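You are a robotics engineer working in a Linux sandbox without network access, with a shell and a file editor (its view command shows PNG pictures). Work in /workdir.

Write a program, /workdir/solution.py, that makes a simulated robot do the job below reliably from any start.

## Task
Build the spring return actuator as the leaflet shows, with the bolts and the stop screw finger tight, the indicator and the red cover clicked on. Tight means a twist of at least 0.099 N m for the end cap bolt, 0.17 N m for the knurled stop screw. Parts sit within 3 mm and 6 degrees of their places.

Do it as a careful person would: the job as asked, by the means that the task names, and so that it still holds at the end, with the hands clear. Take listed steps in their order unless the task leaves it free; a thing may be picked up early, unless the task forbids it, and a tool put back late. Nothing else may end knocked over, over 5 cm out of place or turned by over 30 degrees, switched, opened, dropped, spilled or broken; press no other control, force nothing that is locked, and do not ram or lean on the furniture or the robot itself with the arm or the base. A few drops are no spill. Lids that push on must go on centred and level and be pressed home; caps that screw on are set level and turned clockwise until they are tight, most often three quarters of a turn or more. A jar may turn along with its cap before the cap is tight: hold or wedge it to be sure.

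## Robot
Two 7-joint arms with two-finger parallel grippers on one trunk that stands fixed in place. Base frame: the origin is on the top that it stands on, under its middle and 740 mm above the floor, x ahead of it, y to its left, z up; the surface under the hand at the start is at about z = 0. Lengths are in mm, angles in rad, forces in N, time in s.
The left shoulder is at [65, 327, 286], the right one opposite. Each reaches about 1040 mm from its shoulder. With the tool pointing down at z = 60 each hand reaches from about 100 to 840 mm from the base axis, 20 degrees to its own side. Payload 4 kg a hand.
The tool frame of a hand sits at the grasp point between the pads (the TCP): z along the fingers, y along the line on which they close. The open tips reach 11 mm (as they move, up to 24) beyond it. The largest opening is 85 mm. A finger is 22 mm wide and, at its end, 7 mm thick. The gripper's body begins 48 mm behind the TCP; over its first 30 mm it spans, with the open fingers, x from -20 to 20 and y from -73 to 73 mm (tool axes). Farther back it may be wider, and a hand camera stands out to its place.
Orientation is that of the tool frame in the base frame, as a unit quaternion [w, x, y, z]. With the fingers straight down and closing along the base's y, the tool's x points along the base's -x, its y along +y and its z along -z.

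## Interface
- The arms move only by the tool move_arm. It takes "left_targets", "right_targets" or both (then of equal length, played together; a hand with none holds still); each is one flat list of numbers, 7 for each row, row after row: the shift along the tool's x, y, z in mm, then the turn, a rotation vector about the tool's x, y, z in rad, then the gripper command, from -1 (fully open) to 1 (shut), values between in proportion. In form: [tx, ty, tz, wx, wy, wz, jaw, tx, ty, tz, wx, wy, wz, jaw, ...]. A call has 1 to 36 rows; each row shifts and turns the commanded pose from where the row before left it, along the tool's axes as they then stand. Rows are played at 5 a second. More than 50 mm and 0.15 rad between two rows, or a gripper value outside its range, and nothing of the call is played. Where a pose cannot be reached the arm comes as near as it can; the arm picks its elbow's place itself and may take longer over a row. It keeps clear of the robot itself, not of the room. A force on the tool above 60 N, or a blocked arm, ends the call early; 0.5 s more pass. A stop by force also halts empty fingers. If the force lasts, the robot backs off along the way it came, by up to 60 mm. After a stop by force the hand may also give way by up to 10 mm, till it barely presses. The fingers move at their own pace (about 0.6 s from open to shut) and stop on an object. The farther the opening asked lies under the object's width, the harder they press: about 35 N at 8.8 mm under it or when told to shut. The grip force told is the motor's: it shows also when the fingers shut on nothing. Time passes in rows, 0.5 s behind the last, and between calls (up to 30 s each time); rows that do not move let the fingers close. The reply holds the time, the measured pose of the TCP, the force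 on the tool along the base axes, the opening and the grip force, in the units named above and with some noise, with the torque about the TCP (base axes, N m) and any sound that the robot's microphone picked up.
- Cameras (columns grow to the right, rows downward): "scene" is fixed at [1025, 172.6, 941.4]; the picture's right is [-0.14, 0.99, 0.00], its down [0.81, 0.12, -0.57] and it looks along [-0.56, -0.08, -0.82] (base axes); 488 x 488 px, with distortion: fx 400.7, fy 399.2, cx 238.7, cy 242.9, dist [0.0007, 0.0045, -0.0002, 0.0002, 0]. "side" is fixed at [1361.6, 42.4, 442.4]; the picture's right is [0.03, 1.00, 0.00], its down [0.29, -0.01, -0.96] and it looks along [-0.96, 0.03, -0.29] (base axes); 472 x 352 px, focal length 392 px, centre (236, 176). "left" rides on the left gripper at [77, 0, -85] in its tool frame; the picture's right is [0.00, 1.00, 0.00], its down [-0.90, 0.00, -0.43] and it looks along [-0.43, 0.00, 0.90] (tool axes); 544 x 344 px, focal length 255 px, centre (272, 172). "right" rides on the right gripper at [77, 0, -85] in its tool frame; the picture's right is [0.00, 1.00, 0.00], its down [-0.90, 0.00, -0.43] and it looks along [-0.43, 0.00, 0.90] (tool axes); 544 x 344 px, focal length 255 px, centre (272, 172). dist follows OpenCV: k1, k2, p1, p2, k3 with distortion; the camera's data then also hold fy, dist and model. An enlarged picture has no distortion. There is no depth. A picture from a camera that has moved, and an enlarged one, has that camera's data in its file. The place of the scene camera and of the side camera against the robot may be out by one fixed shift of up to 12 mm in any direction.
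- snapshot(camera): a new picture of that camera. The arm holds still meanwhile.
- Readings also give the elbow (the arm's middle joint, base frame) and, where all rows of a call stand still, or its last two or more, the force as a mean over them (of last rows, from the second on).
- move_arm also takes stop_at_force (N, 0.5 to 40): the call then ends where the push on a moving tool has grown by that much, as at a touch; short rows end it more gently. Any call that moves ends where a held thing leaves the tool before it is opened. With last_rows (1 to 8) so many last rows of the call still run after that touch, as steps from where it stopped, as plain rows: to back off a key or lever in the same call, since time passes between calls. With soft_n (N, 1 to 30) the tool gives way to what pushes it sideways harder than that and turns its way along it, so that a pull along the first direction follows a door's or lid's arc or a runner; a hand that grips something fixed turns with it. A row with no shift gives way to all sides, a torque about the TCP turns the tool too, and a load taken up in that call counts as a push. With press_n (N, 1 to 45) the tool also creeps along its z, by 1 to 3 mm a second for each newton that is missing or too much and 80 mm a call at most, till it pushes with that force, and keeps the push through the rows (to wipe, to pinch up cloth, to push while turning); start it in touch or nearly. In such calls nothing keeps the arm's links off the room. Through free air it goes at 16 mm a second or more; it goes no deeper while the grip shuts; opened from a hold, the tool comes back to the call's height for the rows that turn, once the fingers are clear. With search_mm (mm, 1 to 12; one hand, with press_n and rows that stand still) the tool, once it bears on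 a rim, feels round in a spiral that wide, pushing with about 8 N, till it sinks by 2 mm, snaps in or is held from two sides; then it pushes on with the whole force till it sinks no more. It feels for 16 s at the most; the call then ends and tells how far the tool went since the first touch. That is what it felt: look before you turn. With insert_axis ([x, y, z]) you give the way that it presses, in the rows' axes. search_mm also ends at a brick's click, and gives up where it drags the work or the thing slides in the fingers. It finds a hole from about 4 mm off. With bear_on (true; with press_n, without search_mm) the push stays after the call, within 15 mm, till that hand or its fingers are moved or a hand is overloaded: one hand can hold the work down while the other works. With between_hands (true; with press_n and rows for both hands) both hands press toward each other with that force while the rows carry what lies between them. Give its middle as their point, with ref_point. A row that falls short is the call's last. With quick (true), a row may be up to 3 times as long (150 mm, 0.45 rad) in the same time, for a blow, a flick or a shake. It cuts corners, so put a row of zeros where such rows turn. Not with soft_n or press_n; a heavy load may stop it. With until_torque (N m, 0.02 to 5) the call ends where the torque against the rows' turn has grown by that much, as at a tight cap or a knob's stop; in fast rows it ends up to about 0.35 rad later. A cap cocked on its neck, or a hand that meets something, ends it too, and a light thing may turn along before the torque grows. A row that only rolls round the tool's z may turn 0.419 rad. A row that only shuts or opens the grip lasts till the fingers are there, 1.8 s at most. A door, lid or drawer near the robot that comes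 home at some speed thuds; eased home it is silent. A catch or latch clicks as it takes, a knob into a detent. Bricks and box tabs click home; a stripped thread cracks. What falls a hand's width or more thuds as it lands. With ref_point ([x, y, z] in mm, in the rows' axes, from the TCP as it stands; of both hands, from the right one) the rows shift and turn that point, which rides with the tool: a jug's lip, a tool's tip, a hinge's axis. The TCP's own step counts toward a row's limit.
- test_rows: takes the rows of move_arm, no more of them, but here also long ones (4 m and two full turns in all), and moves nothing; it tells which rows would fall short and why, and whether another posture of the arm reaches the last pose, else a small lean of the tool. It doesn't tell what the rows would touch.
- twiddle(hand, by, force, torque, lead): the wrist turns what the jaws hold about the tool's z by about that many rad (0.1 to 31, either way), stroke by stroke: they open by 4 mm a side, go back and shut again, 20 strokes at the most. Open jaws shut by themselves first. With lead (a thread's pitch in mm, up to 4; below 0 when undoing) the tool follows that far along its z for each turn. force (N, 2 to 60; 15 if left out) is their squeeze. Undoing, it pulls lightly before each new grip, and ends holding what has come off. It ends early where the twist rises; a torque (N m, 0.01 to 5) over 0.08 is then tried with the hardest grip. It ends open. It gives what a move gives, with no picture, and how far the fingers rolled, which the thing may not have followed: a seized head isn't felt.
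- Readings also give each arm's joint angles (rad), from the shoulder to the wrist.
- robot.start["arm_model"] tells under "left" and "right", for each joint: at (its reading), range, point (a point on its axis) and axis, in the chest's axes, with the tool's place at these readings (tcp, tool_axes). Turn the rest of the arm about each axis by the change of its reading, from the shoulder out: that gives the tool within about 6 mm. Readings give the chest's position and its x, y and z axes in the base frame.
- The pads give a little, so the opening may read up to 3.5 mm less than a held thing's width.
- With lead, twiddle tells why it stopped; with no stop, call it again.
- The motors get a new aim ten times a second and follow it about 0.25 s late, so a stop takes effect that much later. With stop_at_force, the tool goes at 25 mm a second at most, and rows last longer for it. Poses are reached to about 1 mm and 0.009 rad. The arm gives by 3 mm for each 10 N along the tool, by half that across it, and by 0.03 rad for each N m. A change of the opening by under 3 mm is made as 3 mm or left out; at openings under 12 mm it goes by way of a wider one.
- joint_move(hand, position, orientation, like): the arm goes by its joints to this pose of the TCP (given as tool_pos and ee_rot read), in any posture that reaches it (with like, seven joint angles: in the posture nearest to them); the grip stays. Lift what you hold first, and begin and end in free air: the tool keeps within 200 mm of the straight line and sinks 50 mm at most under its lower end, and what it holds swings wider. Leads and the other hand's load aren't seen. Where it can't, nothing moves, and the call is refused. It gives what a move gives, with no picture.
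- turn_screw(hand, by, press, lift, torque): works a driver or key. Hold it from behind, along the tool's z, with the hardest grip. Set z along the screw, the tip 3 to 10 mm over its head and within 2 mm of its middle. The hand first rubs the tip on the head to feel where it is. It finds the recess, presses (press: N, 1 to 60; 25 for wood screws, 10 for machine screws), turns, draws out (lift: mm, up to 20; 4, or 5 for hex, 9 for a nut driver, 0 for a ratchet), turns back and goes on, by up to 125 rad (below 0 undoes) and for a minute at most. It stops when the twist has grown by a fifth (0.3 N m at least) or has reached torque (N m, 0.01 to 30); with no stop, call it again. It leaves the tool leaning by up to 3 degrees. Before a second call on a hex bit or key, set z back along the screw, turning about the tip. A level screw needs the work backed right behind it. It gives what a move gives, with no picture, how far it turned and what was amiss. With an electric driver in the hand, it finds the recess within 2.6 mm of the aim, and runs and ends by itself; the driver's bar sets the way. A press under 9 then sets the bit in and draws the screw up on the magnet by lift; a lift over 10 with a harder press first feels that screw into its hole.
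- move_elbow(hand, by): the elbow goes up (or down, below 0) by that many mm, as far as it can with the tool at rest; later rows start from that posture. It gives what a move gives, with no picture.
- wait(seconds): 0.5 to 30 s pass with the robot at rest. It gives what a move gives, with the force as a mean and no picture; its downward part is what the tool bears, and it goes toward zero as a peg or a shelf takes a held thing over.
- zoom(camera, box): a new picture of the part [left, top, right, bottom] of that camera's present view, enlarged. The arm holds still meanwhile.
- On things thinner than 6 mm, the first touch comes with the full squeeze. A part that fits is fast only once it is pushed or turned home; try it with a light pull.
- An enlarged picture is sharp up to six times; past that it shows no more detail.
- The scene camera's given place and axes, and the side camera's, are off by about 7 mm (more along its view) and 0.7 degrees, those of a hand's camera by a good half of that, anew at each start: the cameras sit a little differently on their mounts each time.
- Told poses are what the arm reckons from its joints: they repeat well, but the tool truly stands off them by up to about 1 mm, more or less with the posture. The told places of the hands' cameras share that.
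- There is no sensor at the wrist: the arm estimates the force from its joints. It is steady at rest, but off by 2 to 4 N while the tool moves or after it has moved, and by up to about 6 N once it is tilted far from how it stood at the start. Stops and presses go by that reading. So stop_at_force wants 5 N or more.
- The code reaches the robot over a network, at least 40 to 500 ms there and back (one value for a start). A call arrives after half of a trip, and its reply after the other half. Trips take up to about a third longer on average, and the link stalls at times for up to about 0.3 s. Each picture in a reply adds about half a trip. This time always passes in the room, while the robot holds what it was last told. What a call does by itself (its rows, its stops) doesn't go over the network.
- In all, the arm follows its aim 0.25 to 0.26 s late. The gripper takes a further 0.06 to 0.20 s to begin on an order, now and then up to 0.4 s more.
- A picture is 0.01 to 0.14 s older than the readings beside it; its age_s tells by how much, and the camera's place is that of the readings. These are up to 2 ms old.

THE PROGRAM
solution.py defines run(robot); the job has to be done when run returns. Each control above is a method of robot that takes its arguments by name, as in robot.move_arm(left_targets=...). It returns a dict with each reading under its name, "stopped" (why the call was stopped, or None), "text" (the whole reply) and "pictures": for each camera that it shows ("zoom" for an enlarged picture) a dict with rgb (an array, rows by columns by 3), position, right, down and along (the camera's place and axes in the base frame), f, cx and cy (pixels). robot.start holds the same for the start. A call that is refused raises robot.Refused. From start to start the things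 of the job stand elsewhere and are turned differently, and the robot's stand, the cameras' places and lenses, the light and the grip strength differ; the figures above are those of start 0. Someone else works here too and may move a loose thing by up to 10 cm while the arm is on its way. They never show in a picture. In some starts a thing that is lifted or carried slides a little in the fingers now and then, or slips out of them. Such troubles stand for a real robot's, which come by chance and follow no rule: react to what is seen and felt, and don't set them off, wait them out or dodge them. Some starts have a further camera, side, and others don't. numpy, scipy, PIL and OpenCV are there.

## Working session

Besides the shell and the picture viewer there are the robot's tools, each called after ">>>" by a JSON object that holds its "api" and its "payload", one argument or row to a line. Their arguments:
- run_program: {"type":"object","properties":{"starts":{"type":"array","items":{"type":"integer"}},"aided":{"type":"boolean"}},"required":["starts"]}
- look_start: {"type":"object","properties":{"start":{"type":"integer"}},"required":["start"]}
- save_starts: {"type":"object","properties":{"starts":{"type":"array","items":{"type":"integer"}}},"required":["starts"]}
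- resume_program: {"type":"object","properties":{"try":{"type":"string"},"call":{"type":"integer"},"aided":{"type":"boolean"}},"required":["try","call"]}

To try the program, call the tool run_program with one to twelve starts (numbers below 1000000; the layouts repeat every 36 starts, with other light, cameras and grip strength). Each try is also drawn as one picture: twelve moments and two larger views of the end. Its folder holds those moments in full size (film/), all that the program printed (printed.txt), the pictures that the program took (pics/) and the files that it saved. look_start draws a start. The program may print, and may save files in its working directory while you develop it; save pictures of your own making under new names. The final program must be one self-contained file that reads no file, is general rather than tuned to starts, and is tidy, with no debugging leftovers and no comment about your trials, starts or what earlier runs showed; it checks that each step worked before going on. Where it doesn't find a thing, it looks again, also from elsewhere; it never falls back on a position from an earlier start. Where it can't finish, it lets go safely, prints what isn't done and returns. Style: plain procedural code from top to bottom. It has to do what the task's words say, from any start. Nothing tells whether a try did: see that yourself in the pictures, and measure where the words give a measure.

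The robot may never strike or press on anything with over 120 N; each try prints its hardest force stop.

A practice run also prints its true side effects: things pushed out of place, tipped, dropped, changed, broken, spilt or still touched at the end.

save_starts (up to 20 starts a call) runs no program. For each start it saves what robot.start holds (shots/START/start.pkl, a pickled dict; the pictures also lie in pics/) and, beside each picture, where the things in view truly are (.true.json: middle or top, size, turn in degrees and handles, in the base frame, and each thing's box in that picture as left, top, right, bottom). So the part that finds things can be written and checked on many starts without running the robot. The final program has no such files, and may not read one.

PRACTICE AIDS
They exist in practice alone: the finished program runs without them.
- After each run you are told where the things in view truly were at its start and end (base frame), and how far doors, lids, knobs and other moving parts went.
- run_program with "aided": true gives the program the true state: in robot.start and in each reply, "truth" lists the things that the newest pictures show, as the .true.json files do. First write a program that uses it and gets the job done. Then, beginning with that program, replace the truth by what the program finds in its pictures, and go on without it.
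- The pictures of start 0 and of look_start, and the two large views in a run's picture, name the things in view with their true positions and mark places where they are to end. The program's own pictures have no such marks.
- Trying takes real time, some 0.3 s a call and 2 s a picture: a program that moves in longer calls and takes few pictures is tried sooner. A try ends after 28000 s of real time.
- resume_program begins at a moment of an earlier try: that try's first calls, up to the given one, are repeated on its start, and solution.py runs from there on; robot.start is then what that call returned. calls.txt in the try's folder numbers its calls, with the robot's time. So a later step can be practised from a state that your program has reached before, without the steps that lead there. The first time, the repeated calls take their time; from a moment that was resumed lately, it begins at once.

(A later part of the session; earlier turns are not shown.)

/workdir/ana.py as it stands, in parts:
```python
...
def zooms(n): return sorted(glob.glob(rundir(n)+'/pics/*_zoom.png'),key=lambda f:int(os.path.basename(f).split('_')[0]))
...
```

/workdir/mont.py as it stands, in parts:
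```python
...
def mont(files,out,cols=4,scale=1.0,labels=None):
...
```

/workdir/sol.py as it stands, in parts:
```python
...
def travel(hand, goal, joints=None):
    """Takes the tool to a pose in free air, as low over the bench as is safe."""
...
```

>>> {"api": "run_program", "payload": {
  "starts": [1,2,3,8,9,11,12,17,19],
  "aided": true
}}

```text
start 1: the program ran to its end; ended at 56 s after 40 calls; force stops 0; side effects: none; picture: runs/013_start1/film.png
truly, at the start (base frame, mm): actuator pinion middle [573.0, 149.0, 19.0], turned 45.0 degrees; pinion bush middle [609.0, 194.0, 23.0], turned 45.0 degrees; thrust collar middle [650.0, 227.0, 21.0], turned 45.0 degrees; actuator piston middle [489.0, 61.0, 18.0], turned -173.0 degrees; return spring middle [467.0, -85.0, 19.0], turned 127.0 degrees; return spring middle [131.0, 71.0, 19.0], turned -138.0 degrees; return spring middle [315.0, -150.0, 19.0], turned -86.0 degrees; return spring middle [456.0, -124.0, 19.0], turned 3.0 degrees; return spring middle [292.0, 18.0, 19.0], turned 168.0 degrees; return spring middle [237.0, 55.0, 19.0], turned 0.0 degrees; end cap seal middle [138.0, -67.0, 17.0], turned 45.0 degrees; actuator end cap middle [167.0, 175.0, 26.0], turned -163.0 degrees; sealing washer middle [517.0, 260.0, 16.0], turned 45.0 degrees; indicator cap middle [689.0, 265.0, 25.0], turned 45.0 degrees; end cap bolt middle [430.0, 275.0, 34.0], turned 45.0 degrees; end cap bolt middle [462.0, 307.0, 34.0], turned 45.0 degrees
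truly, at the end (base frame, mm): actuator pinion middle [573.0, 149.0, 19.0], turned 45.0 degrees; pinion bush middle [609.0, 194.0, 23.0], turned 45.0 degrees; thrust collar middle [650.0, 227.0, 21.0], turned 45.0 degrees; actuator piston middle [489.0, 61.0, 18.0], turned -173.0 degrees; return spring middle [467.0, -85.0, 19.0], turned 127.0 degrees; return spring middle [131.0, 71.0, 19.0], turned -138.0 degrees; return spring middle [315.0, -150.0, 19.0], turned -86.0 degrees; return spring middle [456.0, -124.0, 19.0], turned 3.0 degrees; return spring middle [292.0, 18.0, 19.0], turned 168.0 degrees; return spring middle [237.0, 55.0, 19.0], turned 0.0 degrees; end cap seal middle [138.0, -67.0, 17.0], turned 45.0 degrees; actuator end cap middle [167.0, 175.0, 26.0], turned -163.0 degrees; sealing washer middle [517.0, 260.0, 16.0], turned 45.0 degrees; indicator cap middle [689.0, 265.0, 25.0], turned 45.0 degrees; end cap bolt middle [430.0, 275.0, 34.0], turned 45.0 degrees; end cap bolt middle [462.0, 307.0, 34.0], turned 45.0 degrees
[3] station t=14.2 p=[645.8 254.5 335.3] F=[-0.8 -0.4  1.3] w=85.3 q=[ 0.13  0.73  0.01  0.7  -0.01  1.71  0.66]  
[9] station t=17.2 p=[447.   49.6 336.2] F=[ 0.9  0.  -1.1] w=85.3 q=[ 0.58  0.4  -0.07  1.25  0.03  1.48  0.13]  
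[15] station t=20.2 p=[ 235.2 -160.3  335.3] F=[0.4 0.3 0.6] w=85.3 q=[ 1.14  0.52 -0.17  1.07  0.09  1.55 -0.5 ]  
[21] station t=29.0 p=[274.8 249.8 336. ] F=[1.6 0.1 0.7] w=85.3 q=[ 0.41 -0.2   0.05  1.94  0.01  1.4   1.99]  
[28] cal 225 t=31.4 p=[361.5 128.1 236.9] F=[-0.6  0.   0.3] w=85.3 q=[ 0.52  0.21 -0.08  1.86  0.02  1.07  1.75] err [ 0.57  0.25 -0.53] [ 0.32  4.46 -1.36] 
[30] cal 270 t=33.6 p=[364.  146.  343.6] F=[ 0.2 -0.4 -1.3] w=85.3 q=[ 0.31  0.02  0.07  1.79 -0.36  1.27  1.42] err [-0.4   0.01  0.27] [-0.52 -2.54  1.88] 
[32] cal 315 t=38.3 p=[398.6  97.  233.9] F=[0.5 0.9 1.4] w=85.3 q=[ 0.64  0.62 -0.01  1.31  0.06  1.64  0.13] err [-0.54  0.42  0.38] [-1.2  -1.08 -5.27] 
[34] cal 0 t=43.5 p=[331.4 131.3 221.1] F=[ 0.4 -0.5  0.8] w=85.3 q=[ 0.94  0.01 -0.01  2.27  0.57  0.68 -1.37] err [-0.41 -0.02 -0.22] [0.   0.73 0.  ] 
[36] cal 45 t=45.7 p=[367.9 134.6 237.1] F=[-1.3  0.1  0.2] w=85.3 q=[ 0.69  0.21  0.15  1.87 -0.04  1.07 -1.31] err [ 0.02 -0.2  -0.33] [ 0.77 -1.85  0.49] 
[38] cal 80 t=49.3 p=[363.2 126.1 304.4] F=[ 0.3  1.5 -1.5] w=85.3 q=[ 0.79  0.25  0.03  1.61  0.21  1.43 -2.21] err [-0.32 -0.22 -0.15] [ 0.11 -0.11  1.72] 
[40] cal 340 t=56.0 p=[367.  130.2 219.4] F=[0.2 0.2 0.5] w=85.3 q=[ 0.52  0.3  -0.05  1.81 -0.    1.12 -0.22] err [ 0.38 -0.32 -0.05] [ 2.86 -0.43  0.87] 
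38.44689154624939

start 2: the program ran to its end; ended at 59 s after 39 calls; force stops 0; side effects: none; picture: runs/013_start2/film.png
truly, at the start (base frame, mm): actuator pinion middle [573.0, 219.0, 19.0], turned 45.0 degrees; pinion bush middle [609.0, 265.0, 23.0], turned 45.0 degrees; thrust collar middle [650.0, 297.0, 21.0], turned 45.0 degrees; actuator piston middle [335.0, 44.0, 50.0], turned 153.0 degrees; return spring middle [185.0, -215.0, 19.0], turned 134.0 degrees; return spring middle [117.0, -107.0, 19.0], turned 166.0 degrees; return spring middle [459.0, -51.0, 19.0], turned -68.0 degrees; return spring middle [447.0, 59.0, 19.0], turned -179.0 degrees; return spring middle [196.0, 250.0, 19.0], turned 97.0 degrees; return spring middle [462.0, 193.0, 19.0], turned -23.0 degrees; end cap seal middle [138.0, 4.0, 17.0], turned 45.0 degrees; actuator end cap middle [141.0, 165.0, 26.0], turned -146.0 degrees; sealing washer middle [517.0, 331.0, 16.0], turned 45.0 degrees; indicator cap middle [689.0, 335.0, 25.0], turned 45.0 degrees; end cap bolt middle [430.0, 345.0, 34.0], turned 45.0 degrees; end cap bolt middle [462.0, 378.0, 34.0], turned 45.0 degrees
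truly, at the end (base frame, mm): actuator pinion middle [573.0, 219.0, 19.0], turned 45.0 degrees; pinion bush middle [609.0, 265.0, 23.0], turned 45.0 degrees; thrust collar middle [650.0, 297.0, 21.0], turned 45.0 degrees; actuator piston middle [335.0, 44.0, 50.0], turned 153.0 degrees; return spring middle [185.0, -215.0, 19.0], turned 134.0 degrees; return spring middle [117.0, -107.0, 19.0], turned 166.0 degrees; return spring middle [459.0, -51.0, 19.0], turned -68.0 degrees; return spring middle [447.0, 59.0, 19.0], turned -179.0 degrees; return spring middle [196.0, 250.0, 19.0], turned 97.0 degrees; return spring middle [462.0, 193.0, 19.0], turned -23.0 degrees; end cap seal middle [138.0, 4.0, 17.0], turned 45.0 degrees; actuator end cap middle [141.0, 165.0, 26.0], turned -146.0 degrees; sealing washer middle [517.0, 331.0, 16.0], turned 45.0 degrees; indicator cap middle [689.0, 335.0, 25.0], turned 45.0 degrees; end cap bolt middle [430.0, 345.0, 34.0], turned 45.0 degrees; end cap bolt middle [462.0, 378.0, 34.0], turned 45.0 degrees
[2] station t=17.3 p=[645.7 254.5 336.1] F=[-0.3 -1.2  0. ] w=85.2 q=[ 0.11  0.73 -0.04  0.7   0.03  1.72  0.64]  
[8] station t=20.6 p=[448.1  49.6 335.7] F=[-2.   1.3 -0.4] w=85.2 q=[ 0.57  0.41 -0.09  1.25  0.04  1.49  0.13]  
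[14] station t=23.0 p=[ 235.3 -160.8  335.7] F=[-1.9  0.4  0.2] w=85.2 q=[ 1.13  0.53 -0.19  1.07  0.1   1.55 -0.51]  
[20] station t=31.5 p=[274.7 250.1 336.4] F=[-2.9 -0.6  1.2] w=85.2 q=[ 0.39 -0.2   0.03  1.94  0.01  1.4   1.99]  
[27] cal 225 t=34.1 p=[361.4 197.7 237.9] F=[-1.5  0.5 -0.8] w=85.2 q=[0.41 0.13 0.   1.96 0.   1.05 1.94] err [ 0.47 -0.15  0.47] [-1.85 -0.77  3.11] 
[29] cal 270 t=37.0 p=[364.9 216.6 343.4] F=[-1.6  0.2 -1.2] w=85.2 q=[ 0.2  -0.01  0.18  1.81 -0.36  1.35  1.64] err [0.5  0.61 0.07] [-1.92 -2.13 -3.93] 
[31] cal 315 t=42.0 p=[399.4 166.3 232.7] F=[-1.2  0.3  0.3] w=85.2 q=[ 0.53  0.55 -0.01  1.46  0.11  1.56  0.23] err [ 0.26 -0.28 -0.82] [ 1.09  2.2  -1.33] 
[33] cal 0 t=46.8 p=[332.1 200.9 220.9] F=[-3.  -0.4 -2.3] w=85.2 q=[ 0.73 -0.12  0.    2.38  0.52  0.61 -1.12] err [ 0.29 -0.42 -0.42] [-0.43  0.73  1.95] 
[35] cal 45 t=48.9 p=[368.4 204.5 237.4] F=[-1.5 -1.  -0.5] w=85.2 q=[ 0.55  0.14  0.2   1.95 -0.03  1.05 -1.13] err [ 0.52 -0.3  -0.03] [-0.77  1.85 -3.2 ] 
[37] cal 80 t=52.5 p=[363.2 196.2 304.6] F=[-2.  -0.9 -1.1] w=85.2 q=[ 0.64  0.14  0.01  1.75  0.24  1.37 -2.09] err [-0.32 -0.12  0.05] [-2.66  0.5  -1.1 ] 
[39] cal 340 t=59.3 p=[366.6 200.2 219.2] F=[ 0.3  0.4 -1. ] w=85.2 q=[ 0.36  0.23 -0.04  1.91  0.01  1.09 -0.06] err [-0.02 -0.32 -0.25] [ 4.91 -0.79  2.76] 
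38.51098895072937

start 3: the program ran to its end; ended at 65 s after 40 calls; force stops 0; side effects: none; picture: runs/013_start3/film.png
truly, at the start (base frame, mm): actuator pinion middle [608.0, 184.0, 19.0], turned 45.0 degrees; pinion bush middle [645.0, 229.0, 23.0], turned 45.0 degrees; thrust collar middle [686.0, 262.0, 21.0], turned 45.0 degrees; actuator piston middle [230.0, 283.0, 18.0], turned 63.0 degrees; return spring middle [402.0, 62.0, 19.0], turned 71.0 degrees; return spring middle [281.0, -25.0, 19.0], turned 113.0 degrees; return spring middle [495.0, 69.0, 19.0], turned 17.0 degrees; return spring middle [336.0, -178.0, 19.0], turned -110.0 degrees; return spring middle [579.0, 75.0, 19.0], turned -8.0 degrees; return spring middle [368.0, -31.0, 25.0], turned -86.0 degrees; end cap seal middle [173.0, -32.0, 17.0], turned 45.0 degrees; actuator end cap middle [313.0, 51.0, 26.0], turned 45.0 degrees; sealing washer middle [553.0, 296.0, 16.0], turned 45.0 degrees; indicator cap middle [724.0, 300.0, 25.0], turned 45.0 degrees; end cap bolt middle [465.0, 310.0, 34.0], turned 45.0 degrees; end cap bolt middle [498.0, 342.0, 34.0], turned 45.0 degrees
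truly, at the end (base frame, mm): actuator pinion middle [608.0, 184.0, 19.0], turned 45.0 degrees; pinion bush middle [645.0, 229.0, 23.0], turned 45.0 degrees; thrust collar middle [686.0, 262.0, 21.0], turned 45.0 degrees; actuator piston middle [230.0, 283.0, 18.0], turned 63.0 degrees; return spring middle [402.0, 62.0, 19.0], turned 71.0 degrees; return spring middle [281.0, -25.0, 19.0], turned 113.0 degrees; return spring middle [495.0, 69.0, 19.0], turned 17.0 degrees; return spring middle [336.0, -178.0, 19.0], turned -110.0 degrees; return spring middle [579.0, 75.0, 19.0], turned -8.0 degrees; return spring middle [368.0, -31.0, 25.0], turned -86.0 degrees; end cap seal middle [173.0, -32.0, 17.0], turned 45.0 degrees; actuator end cap middle [313.0, 51.0, 26.0], turned 45.0 degrees; sealing washer middle [553.0, 296.0, 16.0], turned 45.0 degrees; indicator cap middle [724.0, 300.0, 25.0], turned 45.0 degrees; end cap bolt middle [465.0, 310.0, 34.0], turned 45.0 degrees; end cap bolt middle [498.0, 342.0, 34.0], turned 45.0 degrees
[3] station t=14.4 p=[645.8 254.3 335.7] F=[ 0.6 -0.7 -0.1] w=85.1 q=[ 0.12  0.72 -0.01  0.7   0.01  1.71  0.66]  
[9] station t=19.4 p=[448.   50.2 335.8] F=[ 0.9 -0.9  0.4] w=85.1 q=[ 0.57  0.41 -0.09  1.26  0.04  1.48  0.13]  
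[15] station t=23.5 p=[ 235.  -160.3  336.1] F=[-0.4 -1.3 -0.9] w=85.1 q=[ 1.13  0.52 -0.19  1.07  0.1   1.55 -0.51]  
[21] station t=33.6 p=[274.8 249.5 336.5] F=[ 0.6 -2.2 -0.4] w=85.1 q=[ 0.39 -0.19  0.03  1.93  0.01  1.4   1.99]  
[28] cal 225 t=37.1 p=[397.2 162.9 237.4] F=[ 0.5 -0.4 -0.3] w=85.1 q=[ 0.44  0.24 -0.02  1.82  0.01  1.09  1.89] err [ 1.27  0.05 -0.03] [ 2.93  3.38 -1.36] 
[30] cal 270 t=40.4 p=[399.3 181.  342.6] F=[ 1.2 -1.3 -0.1] w=85.1 q=[ 0.23  0.08  0.12  1.72 -0.37  1.31  1.55] err [-0.1   0.01 -0.73] [-0.77 -3.28 -2.3 ] 
[32] cal 315 t=45.6 p=[434.1 131.2 232.9] F=[-1.1 -1.6  2.4] w=85.1 q=[ 0.55  0.65 -0.01  1.27  0.1   1.65  0.21] err [-0.04 -0.38 -0.62] [ 0.93  1.8  -0.58] 
[34] cal 0 t=50.9 p=[366.9 166.4 220.8] F=[ 2.  -0.2  0.4] w=85.1 q=[ 0.74  0.01 -0.    2.27  0.53  0.6  -1.15] err [ 0.09  0.08 -0.52] [ 4.34  3.11 -1.09] 
[36] cal 45 t=53.4 p=[403.  169.7 237.1] F=[-0.5 -1.2 -0.6] w=85.1 q=[ 0.54  0.24  0.13  1.82 -0.04  1.09 -1.18] err [ 0.12 -0.1  -0.33] [2.93 3.38 0.49] 
[38] cal 80 t=57.4 p=[398.7 161.2 304.1] F=[ 0.  -1.6 -0.9] w=85.1 q=[ 0.67  0.26  0.03  1.61  0.23  1.4  -2.08] err [ 0.18 -0.12 -0.45] [-3.95 -0.23 -5.62] 
[40] cal 340 t=64.5 p=[401.6 165.5 219.4] F=[-0.3 -2.5  0.2] w=85.1 q=[ 0.43  0.33 -0.02  1.77  0.    1.13 -0.1 ] err [-0.02 -0.02 -0.05] [ 2.69 -0.4  -3.06] 
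42.53117275238037

start 8: the program ran to its end; ended at 67 s after 39 calls; force stops 0; side effects: none; picture: runs/013_start8/film.png
truly, at the start (base frame, mm): actuator pinion middle [573.0, 219.0, 19.0], turned 45.0 degrees; pinion bush middle [609.0, 265.0, 23.0], turned 45.0 degrees; thrust collar middle [650.0, 297.0, 21.0], turned 45.0 degrees; actuator piston middle [34.0, -159.0, 18.0], turned -20.0 degrees; return spring middle [336.0, -124.0, 19.0], turned -148.0 degrees; return spring middle [322.0, 1.0, 25.0], turned -107.0 degrees; return spring middle [207.0, 116.0, 19.0], turned -10.0 degrees; return spring middle [98.0, 101.0, 19.0], turned 84.0 degrees; return spring middle [395.0, 88.0, 19.0], turned -25.0 degrees; return spring middle [255.0, 73.0, 19.0], turned 84.0 degrees; end cap seal middle [138.0, 4.0, 17.0], turned 45.0 degrees; actuator end cap middle [501.0, 58.0, 26.0], turned -158.0 degrees; sealing washer middle [517.0, 331.0, 16.0], turned 45.0 degrees; indicator cap middle [689.0, 335.0, 25.0], turned 45.0 degrees; end cap bolt middle [430.0, 345.0, 34.0], turned 45.0 degrees; end cap bolt middle [462.0, 378.0, 34.0], turned 45.0 degrees
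truly, at the end (base frame, mm): actuator pinion middle [573.0, 219.0, 19.0], turned 45.0 degrees; pinion bush middle [609.0, 265.0, 23.0], turned 45.0 degrees; thrust collar middle [650.0, 297.0, 21.0], turned 45.0 degrees; actuator piston middle [34.0, -159.0, 18.0], turned -20.0 degrees; return spring middle [336.0, -124.0, 19.0], turned -148.0 degrees; return spring middle [322.0, 1.0, 25.0], turned -107.0 degrees; return spring middle [207.0, 116.0, 19.0], turned -10.0 degrees; return spring middle [98.0, 101.0, 19.0], turned 84.0 degrees; return spring middle [395.0, 88.0, 19.0], turned -25.0 degrees; return spring middle [255.0, 73.0, 19.0], turned 84.0 degrees; end cap seal middle [138.0, 4.0, 17.0], turned 45.0 degrees; actuator end cap middle [501.0, 58.0, 26.0], turned -158.0 degrees; sealing washer middle [517.0, 331.0, 16.0], turned 45.0 degrees; indicator cap middle [689.0, 335.0, 25.0], turned 45.0 degrees; end cap bolt middle [430.0, 345.0, 34.0], turned 45.0 degrees; end cap bolt middle [462.0, 378.0, 34.0], turned 45.0 degrees
[2] station t=17.4 p=[645.8 254.3 335.9] F=[0.8 0.  0.3] w=85.0 q=[ 0.13  0.73 -0.01  0.7   0.01  1.71  0.66]  
[8] station t=22.0 p=[447.9  49.5 335.8] F=[ 0.4  0.2 -0.5] w=85.0 q=[ 0.57  0.41 -0.09  1.25  0.04  1.49  0.13]  
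[14] station t=25.9 p=[ 235.6 -160.4  335.6] F=[0.5 0.6 0.3] w=85.0 q=[ 1.13  0.53 -0.18  1.07  0.09  1.56 -0.51]  
[20] station t=36.5 p=[274.5 249.2 336.4] F=[ 0.1 -0.2 -0.1] w=85.0 q=[ 0.4  -0.2   0.04  1.94  0.01  1.4   1.98]  
[27] cal 225 t=39.8 p=[360.7 197.8 237.7] F=[-1.1  0.7 -0.5] w=85.0 q=[0.42 0.13 0.01 1.96 0.   1.05 1.94] err [-0.23 -0.05  0.27] [3.7  1.53 3.11] 
[29] cal 270 t=42.3 p=[365.1 216.7 343.7] F=[-0.1 -0.3  0.6] w=85.0 q=[ 0.21 -0.01  0.18  1.81 -0.36  1.35  1.63] err [0.7  0.71 0.37] [-2.16  1.88  2.54] 
[31] cal 315 t=47.6 p=[399.2 166.5 233.4] F=[ 1.9 -0.6 -0.8] w=85.0 q=[ 0.53  0.54 -0.01  1.47  0.11  1.56  0.23] err [ 0.06 -0.08 -0.12] [-0.57 -1.81 -0.91] 
[33] cal 0 t=52.8 p=[332.1 201.  221.4] F=[-0.4 -0.5  0.2] w=85.0 q=[ 0.74 -0.12  0.01  2.38  0.52  0.61 -1.11] err [ 0.29 -0.32  0.08] [ 0.43  3.11 -1.95] 
[35] cal 45 t=55.3 p=[368.6 204.7 237.1] F=[-1.6  0.2  0.3] w=85.0 q=[ 0.56  0.14  0.21  1.96 -0.03  1.05 -1.13] err [ 0.72 -0.1  -0.33] [ 0.77 -1.85  0.49] 
[37] cal 80 t=59.4 p=[363.3 196.7 304.1] F=[ 0.1 -0.7 -1.9] w=85.0 q=[ 0.66  0.14  0.04  1.75  0.24  1.37 -2.08] err [-0.22  0.38 -0.45] [-1.41 -1.38  1.52] 
[39] cal 340 t=66.5 p=[366.5 200.6 219.6] F=[ 1.7  0.  -0.2] w=85.0 q=[ 0.37  0.23 -0.02  1.91  0.    1.09 -0.05] err [-0.12  0.08  0.15] [ 0.89 -0.08  0.96] 
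45.95614409446716

start 9: the program ran to its end; ended at 57 s after 40 calls; force stops 0; side effects: none; picture: runs/013_start9/film.png
truly, at the start (base frame, mm): actuator pinion middle [573.0, 219.0, 19.0], turned 45.0 degrees; pinion bush middle [609.0, 265.0, 23.0], turned 45.0 degrees; thrust collar middle [650.0, 297.0, 21.0], turned 45.0 degrees; actuator piston middle [499.0, 138.0, 18.0], turned -171.0 degrees; return spring middle [411.0, 62.0, 19.0], turned 123.0 degrees; return spring middle [363.0, 70.0, 8.0], turned 44.0 degrees; return spring middle [299.0, -134.0, 19.0], turned 30.0 degrees; return spring middle [554.0, 55.0, 19.0], turned 66.0 degrees; return spring middle [42.0, -130.0, 19.0], turned 59.0 degrees; return spring middle [137.0, 159.0, 19.0], turned 122.0 degrees; end cap seal middle [138.0, 4.0, 17.0], turned 45.0 degrees; actuator end cap middle [217.0, 98.0, 26.0], turned 42.0 degrees; sealing washer middle [517.0, 331.0, 16.0], turned 45.0 degrees; indicator cap middle [689.0, 335.0, 25.0], turned 45.0 degrees; end cap bolt middle [430.0, 345.0, 34.0], turned 45.0 degrees; end cap bolt middle [462.0, 378.0, 34.0], turned 45.0 degrees
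truly, at the end (base frame, mm): actuator pinion middle [573.0, 219.0, 19.0], turned 45.0 degrees; pinion bush middle [609.0, 265.0, 23.0], turned 45.0 degrees; thrust collar middle [650.0, 297.0, 21.0], turned 45.0 degrees; actuator piston middle [499.0, 138.0, 18.0], turned -171.0 degrees; return spring middle [411.0, 62.0, 19.0], turned 123.0 degrees; return spring middle [363.0, 70.0, 8.0], turned 44.0 degrees; return spring middle [299.0, -134.0, 19.0], turned 30.0 degrees; return spring middle [554.0, 55.0, 19.0], turned 66.0 degrees; return spring middle [42.0, -130.0, 19.0], turned 59.0 degrees; return spring middle [137.0, 159.0, 19.0], turned 122.0 degrees; end cap seal middle [138.0, 4.0, 17.0], turned 45.0 degrees; actuator end cap middle [217.0, 98.0, 26.0], turned 42.0 degrees; sealing washer middle [517.0, 331.0, 16.0], turned 45.0 degrees; indicator cap middle [689.0, 335.0, 25.0], turned 45.0 degrees; end cap bolt middle [430.0, 345.0, 34.0], turned 45.0 degrees; end cap bolt middle [462.0, 378.0, 34.0], turned 45.0 degrees
[3] station t=14.8 p=[645.7 254.5 335.6] F=[-0.3 -0.3 -0.2] w=85.3 q=[ 0.13  0.73  0.01  0.7  -0.    1.72  0.66]  
[9] station t=17.7 p=[447.3  49.6 335.9] F=[-0.8 -0.6  0.5] w=85.3 q=[ 0.58  0.41 -0.07  1.25  0.03  1.49  0.13]  
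[15] station t=20.6 p=[ 234.7 -160.2  335.4] F=[-0.8  0.7 -1.1] w=85.3 q=[ 1.14  0.53 -0.17  1.07  0.09  1.55 -0.5 ]  
[21] station t=29.5 p=[274.3 249.3 336.1] F=[-0.9 -0.2 -0.7] w=85.3 q=[ 0.4  -0.2   0.03  1.94  0.01  1.4   1.99]  
[28] cal 225 t=31.8 p=[360.7 197.7 236.8] F=[-1.2  0.4 -0.3] w=85.3 q=[0.42 0.13 0.01 1.96 0.   1.05 1.94] err [-0.23 -0.15 -0.63] [3.69 1.53 0.49] 
[30] cal 270 t=34.0 p=[365.  216.4 344.1] F=[-0.6 -0.4 -1.5] w=85.3 q=[ 0.2  -0.01  0.18  1.81 -0.36  1.35  1.63] err [0.6  0.41 0.77] [-2.16 -1.39  0.25] 
[32] cal 315 t=39.1 p=[398.9 166.3 233. ] F=[-2.5  0.3 -0.3] w=85.3 q=[0.54 0.54 0.01 1.47 0.1  1.56 0.23] err [-0.24 -0.28 -0.52] [3.13 0.88 0.82] 
[34] cal 0 t=44.0 p=[332.3 201.9 221.1] F=[-0.8 -0.2 -1. ] w=85.3 q=[ 0.71 -0.12 -0.01  2.39  0.51  0.6  -1.11] err [ 0.49  0.58 -0.22] [-1.95  1.16 -0.43] 
[36] cal 45 t=46.2 p=[367.6 204.6 237.7] F=[-1.6  0.9 -0.2] w=85.3 q=[ 0.54  0.14  0.18  1.95 -0.02  1.06 -1.14] err [-0.28 -0.2   0.27] [ 4.46 -0.32  0.49] 
[38] cal 80 t=50.0 p=[363.1 196.1 304.4] F=[-1.  -0.2 -1.1] w=85.3 q=[ 0.69  0.14  0.07  1.75  0.23  1.37 -2.07] err [-0.42 -0.22 -0.15] [-2.43  1.04 -5.42] 
[40] cal 340 t=56.9 p=[366.9 200.6 219.2] F=[-1.5 -0.4 -1. ] w=85.3 q=[ 0.36  0.23 -0.04  1.91  0.01  1.09 -0.06] err [ 0.28  0.08 -0.25] [ 4.91 -0.79  2.76] 
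37.93845319747925

start 11: the program ran to its end; ended at 74 s after 40 calls; force stops 0; side effects: none; picture: runs/013_start11/film.png
truly, at the start (base frame, mm): actuator pinion middle [573.0, 219.0, 19.0], turned 45.0 degrees; pinion bush middle [609.0, 265.0, 23.0], turned 45.0 degrees; thrust collar middle [650.0, 297.0, 21.0], turned 45.0 degrees; actuator piston middle [239.0, 83.0, 18.0], turned -22.0 degrees; return spring middle [444.0, 131.0, 19.0], turned 35.0 degrees; return spring middle [183.0, 155.0, 19.0], turned -151.0 degrees; return spring middle [86.0, -107.0, 19.0], turned -19.0 degrees; return spring middle [278.0, -168.0, 19.0], turned -66.0 degrees; return spring middle [89.0, 185.0, 19.0], turned 8.0 degrees; return spring middle [414.0, 61.0, 19.0], turned 105.0 degrees; end cap seal middle [138.0, 4.0, 17.0], turned 45.0 degrees; actuator end cap middle [222.0, 291.0, 26.0], turned 23.0 degrees; sealing washer middle [517.0, 331.0, 16.0], turned 45.0 degrees; indicator cap middle [689.0, 335.0, 25.0], turned 45.0 degrees; end cap bolt middle [430.0, 345.0, 34.0], turned 45.0 degrees; end cap bolt middle [462.0, 378.0, 34.0], turned 45.0 degrees
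truly, at the end (base frame, mm): actuator pinion middle [573.0, 219.0, 19.0], turned 45.0 degrees; pinion bush middle [609.0, 265.0, 23.0], turned 45.0 degrees; thrust collar middle [650.0, 297.0, 21.0], turned 45.0 degrees; actuator piston middle [239.0, 83.0, 18.0], turned -22.0 degrees; return spring middle [444.0, 131.0, 19.0], turned 35.0 degrees; return spring middle [183.0, 155.0, 19.0], turned -151.0 degrees; return spring middle [86.0, -107.0, 19.0], turned -19.0 degrees; return spring middle [278.0, -168.0, 19.0], turned -66.0 degrees; return spring middle [89.0, 185.0, 19.0], turned 8.0 degrees; return spring middle [414.0, 61.0, 19.0], turned 105.0 degrees; end cap seal middle [138.0, 4.0, 17.0], turned 45.0 degrees; actuator end cap middle [222.0, 291.0, 26.0], turned 23.0 degrees; sealing washer middle [517.0, 331.0, 16.0], turned 45.0 degrees; indicator cap middle [689.0, 335.0, 25.0], turned 45.0 degrees; end cap bolt middle [430.0, 345.0, 34.0], turned 45.0 degrees; end cap bolt middle [462.0, 378.0, 34.0], turned 45.0 degrees
[3] station t=18.7 p=[645.5 254.5 335.7] F=[ 0.4 -0.1  1.6] w=85.2 q=[ 0.11  0.73 -0.04  0.7   0.03  1.71  0.65]  
[9] station t=23.9 p=[447.   49.5 336.2] F=[-0.1  0.1  0.4] w=85.2 q=[ 0.57  0.41 -0.09  1.25  0.04  1.48  0.13]  
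[15] station t=28.9 p=[ 234.9 -160.2  336. ] F=[ 1.  -1.5  0.9] w=85.2 q=[ 1.13  0.53 -0.19  1.07  0.1   1.56 -0.51]  
[21] station t=40.0 p=[274.6 249.3 335.5] F=[-0.2 -1.1  1.2] w=85.2 q=[ 0.4  -0.2   0.04  1.94  0.01  1.4   2.  ]  
[28] cal 225 t=44.5 p=[360.6 197.4 237.3] F=[-2.2 -1.1  0.7] w=85.2 q=[ 0.42  0.13  0.01  1.96 -0.    1.05  1.95] err [-0.33 -0.45 -0.13] [-0.77  1.85 -1.36] 
[30] cal 270 t=47.4 p=[364.7 216.4 343.4] F=[ 0.7 -0.5  0.1] w=85.2 q=[ 0.21 -0.01  0.18  1.81 -0.36  1.34  1.63] err [0.3  0.41 0.07] [ 0.87 -1.15  1.64] 
[32] cal 315 t=53.1 p=[399.4 166.9 233.3] F=[-1.8  1.3  0.1] w=85.2 q=[ 0.52  0.54 -0.01  1.47  0.11  1.56  0.23] err [ 0.26  0.32 -0.22] [-0.57 -1.81 -0.91] 
[34] cal 0 t=58.6 p=[331.8 201.  221.3] F=[0.7 0.  0.4] w=85.2 q=[ 0.72 -0.12 -0.01  2.39  0.52  0.6  -1.12] err [-0.01 -0.32 -0.02] [-1.95  0.73 -0.43] 
[36] cal 45 t=61.4 p=[368.  205.  237.6] F=[-0.2 -0.7  0.1] w=85.2 q=[ 0.54  0.14  0.18  1.95 -0.03  1.05 -1.13] err [0.12 0.2  0.17] [-3.38  2.93  0.49] 
[38] cal 80 t=65.8 p=[363.2 196.5 304. ] F=[-2.3  0.1  0.3] w=85.2 q=[ 0.65  0.14  0.02  1.75  0.24  1.37 -2.09] err [-0.32  0.18 -0.55] [ 1.58 -1.46  0.04] 
[40] cal 340 t=73.4 p=[366.3 200.3 219.3] F=[-0.4  0.4  1.5] w=85.2 q=[ 0.36  0.23 -0.04  1.91  0.01  1.09 -0.05] err [-0.32 -0.22 -0.15] [ 0.46 -2.03 -1.02] 
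47.04471492767334

start 12: the program ran to its end; ended at 65 s after 40 calls; force stops 0; side effects: none; picture: runs/013_start12/film.png
truly, at the start (base frame, mm): actuator pinion middle [573.0, 219.0, 19.0], turned 45.0 degrees; pinion bush middle [610.0, 264.0, 23.0], turned 45.0 degrees; thrust collar middle [651.0, 297.0, 21.0], turned 45.0 degrees; actuator piston middle [348.0, -62.0, 29.0], turned -22.0 degrees; return spring middle [69.0, -84.0, 19.0], turned 134.0 degrees; return spring middle [326.0, -151.0, 19.0], turned 78.0 degrees; return spring middle [152.0, 118.0, 19.0], turned 135.0 degrees; return spring middle [286.0, 70.0, 19.0], turned 70.0 degrees; return spring middle [222.0, -11.0, 19.0], turned -23.0 degrees; return spring middle [327.0, 276.0, 19.0], turned -83.0 degrees; end cap seal middle [138.0, 4.0, 17.0], turned 45.0 degrees; actuator end cap middle [409.0, 77.0, 26.0], turned -58.0 degrees; sealing washer middle [518.0, 331.0, 16.0], turned 45.0 degrees; indicator cap middle [689.0, 335.0, 25.0], turned 45.0 degrees; end cap bolt middle [430.0, 345.0, 34.0], turned 45.0 degrees; end cap bolt middle [462.0, 378.0, 34.0], turned 45.0 degrees
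truly, at the end (base frame, mm): actuator pinion middle [573.0, 219.0, 19.0], turned 45.0 degrees; pinion bush middle [610.0, 264.0, 23.0], turned 45.0 degrees; thrust collar middle [651.0, 297.0, 21.0], turned 45.0 degrees; actuator piston middle [348.0, -62.0, 29.0], turned -22.0 degrees; return spring middle [69.0, -84.0, 19.0], turned 134.0 degrees; return spring middle [326.0, -151.0, 19.0], turned 78.0 degrees; return spring middle [152.0, 118.0, 19.0], turned 135.0 degrees; return spring middle [286.0, 70.0, 19.0], turned 70.0 degrees; return spring middle [222.0, -11.0, 19.0], turned -23.0 degrees; return spring middle [327.0, 276.0, 19.0], turned -83.0 degrees; end cap seal middle [138.0, 4.0, 17.0], turned 45.0 degrees; actuator end cap middle [409.0, 77.0, 26.0], turned -58.0 degrees; sealing washer middle [518.0, 331.0, 16.0], turned 45.0 degrees; indicator cap middle [689.0, 335.0, 25.0], turned 45.0 degrees; end cap bolt middle [430.0, 345.0, 34.0], turned 45.0 degrees; end cap bolt middle [462.0, 378.0, 34.0], turned 45.0 degrees
[3] station t=18.2 p=[645.2 254.4 335.7] F=[ 0.9  0.7 -0.8] w=85.2 q=[ 0.12  0.72 -0.01  0.7   0.01  1.71  0.65]  
[9] station t=22.2 p=[448.3  49.8 335.5] F=[ 2.   0.6 -1. ] w=85.2 q=[ 0.57  0.41 -0.09  1.25  0.04  1.49  0.13]  
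[15] station t=25.5 p=[ 235.6 -160.6  336.3] F=[ 3.3 -0.1 -1.1] w=85.2 q=[ 1.13  0.53 -0.19  1.07  0.1   1.56 -0.51]  
[21] station t=34.9 p=[274.7 250.2 335.8] F=[ 3.4 -0.6  0.6] w=85.2 q=[ 0.39 -0.2   0.03  1.94  0.01  1.4   1.99]  
[28] cal 225 t=37.6 p=[362.1 198.3 237.5] F=[1.1 0.1 1.4] w=85.2 q=[0.41 0.14 0.   1.95 0.   1.05 1.94] err [1.17 0.45 0.07] [ 2.61 -1.08  3.11] 
[30] cal 270 t=40.7 p=[364.4 215.7 342.4] F=[ 2.1 -0.5  0.2] w=85.2 q=[ 0.2  -0.01  0.17  1.81 -0.36  1.34  1.63] err [-0.   -0.29 -0.93] [2.26 0.25 1.39] 
[32] cal 315 t=45.9 p=[399.1 165.9 232.7] F=[ 0.3  0.7 -0.4] w=85.2 q=[ 0.53  0.55 -0.    1.46  0.1   1.56  0.23] err [-0.04 -0.68 -0.82] [ 0.04  4.75 -0.76] 
[34] cal 0 t=50.9 p=[332.1 201.3 220.9] F=[ 3.3 -1.   0.1] w=85.2 q=[ 0.74 -0.12  0.    2.39  0.53  0.61 -1.14] err [ 0.29 -0.02 -0.42] [ 2.39 -1.22 -1.52] 
[36] cal 45 t=53.2 p=[367.8 204.4 236.9] F=[-0.3 -0.3 -0.4] w=85.2 q=[ 0.56  0.14  0.21  1.95 -0.03  1.05 -1.13] err [-0.08 -0.4  -0.53] [0.   0.   0.49] 
[38] cal 80 t=57.2 p=[363.4 196.4 304.3] F=[ 1.8 -1.  -1.2] w=85.2 q=[ 0.65  0.14  0.02  1.75  0.24  1.38 -2.08] err [-0.12  0.08 -0.25] [ 1.89  2.07 -5.18] 
[40] cal 340 t=64.2 p=[366.1 200.1 219.6] F=[ 1.4 -1.3  0.2] w=85.2 q=[ 0.36  0.23 -0.04  1.91  0.    1.09 -0.05] err [-0.52 -0.42  0.15] [-3.31 -1.37  3.08] 
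42.450729846954346

start 17: the program ran to its end; ended at 64 s after 39 calls; force stops 0; side effects: none; picture: runs/013_start17/film.png
truly, at the start (base frame, mm): actuator pinion middle [573.0, 149.0, 19.0], turned 45.0 degrees; pinion bush middle [609.0, 194.0, 23.0], turned 45.0 degrees; thrust collar middle [650.0, 227.0, 21.0], turned 45.0 degrees; actuator piston middle [270.0, 216.0, 18.0], turned 164.0 degrees; return spring middle [136.0, 144.0, 19.0], turned -160.0 degrees; return spring middle [293.0, -280.0, 19.0], turned 10.0 degrees; return spring middle [215.0, 81.0, 19.0], turned 36.0 degrees; return spring middle [407.0, -55.0, 8.0], turned 133.0 degrees; return spring middle [249.0, 12.0, 19.0], turned -171.0 degrees; return spring middle [351.0, -177.0, 19.0], turned -51.0 degrees; end cap seal middle [138.0, -67.0, 17.0], turned 45.0 degrees; actuator end cap middle [481.0, 72.0, 26.0], turned 38.0 degrees; sealing washer middle [517.0, 260.0, 16.0], turned 45.0 degrees; indicator cap middle [689.0, 265.0, 25.0], turned 45.0 degrees; end cap bolt middle [430.0, 275.0, 34.0], turned 45.0 degrees; end cap bolt middle [462.0, 307.0, 34.0], turned 45.0 degrees
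truly, at the end (base frame, mm): actuator pinion middle [573.0, 149.0, 19.0], turned 45.0 degrees; pinion bush middle [609.0, 194.0, 23.0], turned 45.0 degrees; thrust collar middle [650.0, 227.0, 21.0], turned 45.0 degrees; actuator piston middle [270.0, 216.0, 18.0], turned 164.0 degrees; return spring middle [136.0, 144.0, 19.0], turned -160.0 degrees; return spring middle [293.0, -280.0, 19.0], turned 10.0 degrees; return spring middle [215.0, 81.0, 19.0], turned 36.0 degrees; return spring middle [407.0, -55.0, 8.0], turned 133.0 degrees; return spring middle [249.0, 12.0, 19.0], turned -171.0 degrees; return spring middle [351.0, -177.0, 19.0], turned -51.0 degrees; end cap seal middle [138.0, -67.0, 17.0], turned 45.0 degrees; actuator end cap middle [481.0, 72.0, 26.0], turned 38.0 degrees; sealing washer middle [517.0, 260.0, 16.0], turned 45.0 degrees; indicator cap middle [689.0, 265.0, 25.0], turned 45.0 degrees; end cap bolt middle [430.0, 275.0, 34.0], turned 45.0 degrees; end cap bolt middle [462.0, 307.0, 34.0], turned 45.0 degrees
[2] station t=17.5 p=[645.8 254.9 335.8] F=[ 0.1  1.2 -0.5] w=85.1 q=[ 0.13  0.72  0.02  0.71 -0.01  1.71  0.67]  
[8] station t=21.3 p=[447.5  49.5 335.6] F=[-1.2 -0.3  1.9] w=85.1 q=[ 0.58  0.41 -0.07  1.25  0.03  1.48  0.14]  
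[14] station t=24.9 p=[ 235.3 -160.4  335.3] F=[-0.9 -0.7  1.6] w=85.1 q=[ 1.14  0.52 -0.17  1.07  0.09  1.55 -0.5 ]  
[20] station t=34.4 p=[274.3 249.3 335.8] F=[ 1.7 -2.9 -0.6] w=85.1 q=[ 0.4  -0.19  0.04  1.94  0.01  1.4   2.  ]  
[27] cal 225 t=37.5 p=[360.8 127.3 237.4] F=[-1.6 -0.8  0.7] w=85.1 q=[ 0.52  0.21 -0.09  1.86  0.02  1.07  1.75] err [-0.13 -0.55 -0.03] [-0.77  1.85 -3.97] 
[29] cal 270 t=39.9 p=[364.9 146.5 343.6] F=[-1.7 -1.7 -0.5] w=85.1 q=[ 0.31  0.02  0.07  1.78 -0.36  1.27  1.42] err [0.5  0.51 0.27] [-3.56 -2.79  0.49] 
[31] cal 315 t=44.8 p=[399.2  96.5 233.9] F=[-0.8 -0.2  1.8] w=85.1 q=[0.65 0.63 0.01 1.31 0.06 1.64 0.14] err [ 0.06 -0.08  0.38] [-0.06  0.56 -3.3 ] 
[33] cal 0 t=50.2 p=[331.6 131.  221.8] F=[-0.1 -2.6  0.9] w=85.1 q=[ 0.94  0.01 -0.01  2.26  0.57  0.69 -1.36] err [-0.21 -0.32  0.48] [ 4.34  0.73 -1.09] 
[35] cal 45 t=52.6 p=[368.5 135.2 238.1] F=[-0.3 -1.5  0.6] w=85.1 q=[ 0.68  0.21  0.15  1.86 -0.04  1.08 -1.31] err [0.62 0.4  0.67] [1.85 0.77 0.49] 
[37] cal 80 t=56.4 p=[363.5 126.3 304.8] F=[-0.2 -1.2  0.6] w=85.1 q=[ 0.77  0.25  0.    1.61  0.22  1.43 -2.21] err [-0.02 -0.02  0.25] [-1.1   2.15 -3.69] 
[39] cal 340 t=63.4 p=[366.2 130.9 219.8] F=[ 0.6 -1.7  1.6] w=85.1 q=[ 0.54  0.29 -0.03  1.81 -0.01  1.12 -0.21] err [-0.42  0.38  0.35] [ 0.81 -0.07 -1.01] 
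43.278465032577515

start 19: the program ran to its end; ended at 63 s after 39 calls; force stops 0; side effects: none; picture: runs/013_start19/film.png
truly, at the start (base frame, mm): actuator pinion middle [608.0, 184.0, 19.0], turned 45.0 degrees; pinion bush middle [645.0, 229.0, 23.0], turned 45.0 degrees; thrust collar middle [686.0, 262.0, 21.0], turned 45.0 degrees; actuator piston middle [529.0, 116.0, 29.0], turned -2.0 degrees; return spring middle [309.0, -202.0, 19.0], turned 91.0 degrees; return spring middle [513.0, 34.0, 19.0], turned -71.0 degrees; return spring middle [141.0, -209.0, 19.0], turned -8.0 degrees; return spring middle [438.0, 11.0, 19.0], turned -16.0 degrees; return spring middle [233.0, 177.0, 19.0], turned -80.0 degrees; return spring middle [190.0, 134.0, 19.0], turned 81.0 degrees; end cap seal middle [174.0, -35.0, 17.0], turned 45.0 degrees; actuator end cap middle [250.0, 77.0, 26.0], turned -50.0 degrees; sealing washer middle [553.0, 296.0, 16.0], turned 45.0 degrees; indicator cap middle [724.0, 300.0, 25.0], turned 45.0 degrees; end cap bolt middle [465.0, 310.0, 34.0], turned 45.0 degrees; end cap bolt middle [498.0, 342.0, 34.0], turned 45.0 degrees
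truly, at the end (base frame, mm): actuator pinion middle [608.0, 184.0, 19.0], turned 45.0 degrees; pinion bush middle [645.0, 229.0, 23.0], turned 45.0 degrees; thrust collar middle [686.0, 262.0, 21.0], turned 45.0 degrees; actuator piston middle [529.0, 116.0, 29.0], turned -2.0 degrees; return spring middle [309.0, -202.0, 19.0], turned 91.0 degrees; return spring middle [513.0, 34.0, 19.0], turned -71.0 degrees; return spring middle [141.0, -209.0, 19.0], turned -8.0 degrees; return spring middle [438.0, 11.0, 19.0], turned -16.0 degrees; return spring middle [233.0, 177.0, 19.0], turned -80.0 degrees; return spring middle [190.0, 134.0, 19.0], turned 81.0 degrees; end cap seal middle [174.0, -35.0, 17.0], turned 45.0 degrees; actuator end cap middle [250.0, 77.0, 26.0], turned -50.0 degrees; sealing washer middle [553.0, 296.0, 16.0], turned 45.0 degrees; indicator cap middle [724.0, 300.0, 25.0], turned 45.0 degrees; end cap bolt middle [465.0, 310.0, 34.0], turned 45.0 degrees; end cap bolt middle [498.0, 342.0, 34.0], turned 45.0 degrees
[2] station t=17.4 p=[645.6 254.6 336. ] F=[ 0.5  0.6 -0.8] w=85.2 q=[ 0.13  0.72  0.02  0.7  -0.01  1.71  0.66]  
[8] station t=21.5 p=[448.3  49.3 335.2] F=[ 0.5 -0.6 -1.2] w=85.2 q=[ 0.58  0.41 -0.06  1.25  0.03  1.48  0.14]  
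[14] station t=24.8 p=[ 235.3 -160.2  335.2] F=[ 1.8  0.3 -1.3] w=85.2 q=[ 1.14  0.52 -0.16  1.07  0.09  1.55 -0.5 ]  
[20] station t=34.0 p=[275.1 249.9 336.1] F=[ 1.2 -0.9 -0.8] w=85.2 q=[ 0.36 -0.19  0.01  1.93  0.    1.4   2.  ]  
[27] cal 225 t=37.7 p=[396.4 163.3 238.4] F=[-0.2  0.5 -0.6] w=85.2 q=[ 0.42  0.24 -0.05  1.82  0.02  1.09  1.88] err [0.47 0.45 0.97] [1.85 0.77 0.49] 
[29] cal 270 t=40.0 p=[400.1 182.1 344.7] F=[ 0.1  0.4 -2.5] w=85.2 q=[ 0.2   0.09  0.09  1.71 -0.36  1.33  1.55] err [0.7  1.11 1.37] [ 2.26  2.54 -1.88] 
[31] cal 315 t=44.9 p=[433.7 132.4 234.5] F=[ 0.7 -0.8 -0.5] w=85.2 q=[0.56 0.65 0.   1.27 0.1  1.65 0.21] err [-0.44  0.82  0.98] [ 1.87 -3.29  3.04] 
[33] cal 0 t=49.9 p=[366.3 167.1 221.6] F=[ 0.  -2.5  1.6] w=85.2 q=[ 0.75  0.    0.    2.28  0.53  0.59 -1.15] err [-0.51  0.78  0.28] [-1.95 -1.22 -0.43] 
[35] cal 45 t=52.4 p=[403.  170.3 237.7] F=[ 0.1 -0.2  0. ] w=85.2 q=[ 0.55  0.24  0.14  1.82 -0.04  1.09 -1.17] err [0.12 0.5  0.27] [ 0.    0.   -3.97] 
[37] cal 80 t=56.2 p=[398.6 161.2 304.7] F=[ 0.4  0.2 -1.6] w=85.2 q=[ 0.66  0.26  0.02  1.6   0.24  1.41 -2.1 ] err [ 0.08 -0.12  0.15] [ 1.1  -4.79  3.98] 
[39] cal 340 t=63.0 p=[401.1 166.2 219.7] F=[ 0.7 -0.5 -1. ] w=85.2 q=[ 0.42  0.32 -0.02  1.77 -0.    1.14 -0.09] err [-0.52  0.68  0.25] [-0.73  2.23  1.06] 
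41.46613073348999
```

```bash
cd /workdir
ls runs/013_start1 runs/013_start1/pics | head -80; cat mont.py; cat shots/1/pics/000_scene.true.json | head -c 2500
```

```text
runs/013_start1:
calls.txt
film
film.png
log.pkl
pics
printed.txt
solution.py

runs/013_start1/pics:
000_left.json
000_left.png
000_right.json
000_right.png
000_scene.json
000_scene.png
000_side.json
000_side.png
006_zoom.json
006_zoom.png
007_zoom.json
007_zoom.png
008_zoom.json
008_zoom.png
009_zoom.json
009_zoom.png
010_zoom.json
010_zoom.png
012_zoom.json
012_zoom.png
013_zoom.json
013_zoom.png
014_zoom.json
014_zoom.png
015_zoom.json
015_zoom.png
016_zoom.json
016_zoom.png
019_zoom.json
019_zoom.png
020_zoom.json
020_zoom.png
021_zoom.json
021_zoom.png
022_zoom.json
022_zoom.png
023_zoom.json
023_zoom.png
026_zoom.json
026_zoom.png
027_zoom.json
027_zoom.png
028_zoom.json
028_zoom.png
029_zoom.json
029_zoom.png
030_zoom.json
030_zoom.png
032_zoom.json
032_zoom.png
034_zoom.json
034_zoom.png
037_zoom.json
037_zoom.png
040_zoom.json
040_zoom.png
042_zoom.json
042_zoom.png
045_zoom.json
045_zoom.png
048_zoom.json
048_zoom.png
import sys
from PIL import Image, ImageDraw
def mont(files,out,cols=4,scale=1.0,labels=None):
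    ims=[Image.open(f).convert('RGB') if isinstance(f,str) else f for f in files]
    w=int(max(i.width for i in ims)*scale);h=int(max(i.height for i in ims)*scale)
    rows=(len(ims)+cols-1)//cols
    M=Image.new('RGB',(w*cols,h*rows))
    for k,i in enumerate(ims):
        j=i.resize((int(i.width*scale),int(i.height*scale)),Image.LANCZOS) if scale!=1 else i.copy()
        l=labels[k] if labels else (files[k][-28:] if isinstance(files[k],str) else '')
        d=ImageDraw.Draw(j); d.rectangle((0,0,6*len(l)+4,12),fill=(0,0,0)); d.text((2,0),l,fill=(255,255,0))
        M.paste(j,((k%cols)*w,(k//cols)*h))
    M.save(out)
if __name__=='__main__':
    mont(sys.argv[4:],sys.argv[1],int(sys.argv[2]),float(sys.argv[3]))
{"time_s": 0.0, "things": [{"name": "actuator pinion", "centre": [573.0, 149.0, 19.0], "size": [26.0, 26.0, 122.0], "yaw": 45.0, "tilt": 90, "foot_top_z": [6.0, 32.0], "box": [209, 236, 219, 268]}, {"name": "pinion bush", "centre": [609.0, 194.0, 23.0], "size": [33.0, 33.0, 22.0], "yaw": 45.0, "tilt": 90, "foot_top_z": [6.0, 39.0], "box": [226, 246, 237, 257]}, {"name": "thrust collar", "centre": [650.0, 227.0, 21.0], "size": [29.0, 29.0, 8.0], "yaw": 45.0, "tilt": 90, "foot_top_z": [6.0, 35.0], "box": [243, 250, 252, 257]}, {"name": "actuator piston", "centre": [489.0, 61.0, 18.0], "size": [74.0, 74.0, 83.0], "yaw": -173.0, "tilt": 45, "foot_top_z": [-37.0, 74.0], "box": [163, 239, 190, 262]}, {"name": "return spring", "centre": [467.0, -85.0, 19.0], "size": [16.0, 16.0, 38.0], "yaw": 127.0, "tilt": 0, "foot_top_z": [0.0, 38.0], "box": [132, 264, 139, 275]}, {"name": "return spring", "centre": [131.0, 71.0, 19.0], "size": [16.0, 16.0, 38.0], "yaw": -138.0, "tilt": 0, "foot_top_z": [0.0, 38.0], "box": [114, 187, 120, 198]}, {"name": "return spring", "centre": [315.0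, -150.0, 19.0], "size": [16.0, 16.0, 38.0], "yaw": -86.0, "tilt": 0, "foot_top_z": [0.0, 38.0], "box": [88, 247, 95, 259]}, {"name": "return spring", "centre": [456.0, -124.0, 19.0], "size": [16.0, 16.0, 38.0], "yaw": 3.0, "tilt": 0, "foot_top_z": [0.0, 38.0], "box": [119, 269, 126, 280]}, {"name": "return spring", "centre": [292.0, 18.0, 19.0], "size": [16.0, 16.0, 38.0], "yaw": 168.0, "tilt": 0, "foot_top_z": [0.0, 38.0], "box": [128, 219, 134, 230]}, {"name": "return spring", "centre": [237.0, 55.0, 19.0], "size": [16.0, 16.0, 38.0], "yaw": 0.0, "tilt": 0, "foot_top_z": [0.0, 38.0], "box": [128, 205, 134, 216]}, {"name": "end cap seal", "centre": [138.0, -67.0, 17.0], "size": [88.0, 88.0, 4.0], "yaw": 45.0, "tilt": 0, "foot_top_z": [15.0, 19.0], "box": [71, 202, 98, 221]}, {"name": "actuator end cap", "centre": [167.0, 175.0, 26.0], "size": [96.0, 96.0, 51.0], "yaw": -163.0, "tilt": 0, "foot_top_z": [0.0, 52.0], "box": [129, 169, 165, 200]}, {"name": "sealing washer", "centre": [517.0, 260.0, 16.0], "size": [20.0, 20.0, 3.0], "yaw": 45.0, "tilt": 0, "foot_top_z": [14.0, 17.0], "box": [225, 224, 232, 230]}, {"name": "indicator cap", "centre": [689.0, 265.0, 25.0], "size": [37.0, 37.0, 16.0], "yaw": 45.0, "tilt": 90, "foot_top_z": [6.0, 43.0], "box": [259, 248, 270, 259]}, {"name": "end cap bolt", "centre": [430.0, 275.0, 34.0], "size": [13.0, 15.0, 60.0], "yaw": 45.0, "tilt": 0, "foot_top_z":
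```

```bash
cd /workdir && python3 -c "
from ana import *
fs=[]
for s in (2,9):
    Z=zooms(f'/workdir/runs/013_start{s}')
    fs+=[Z[0],Z[5],Z[10],Z[15]]
mont(fs,'v/a.png',2,1.0)
print(Image.open(fs[0]).size, Image.open(Z[1]).size)
"
```

```text
(544, 344) (544, 344)
```

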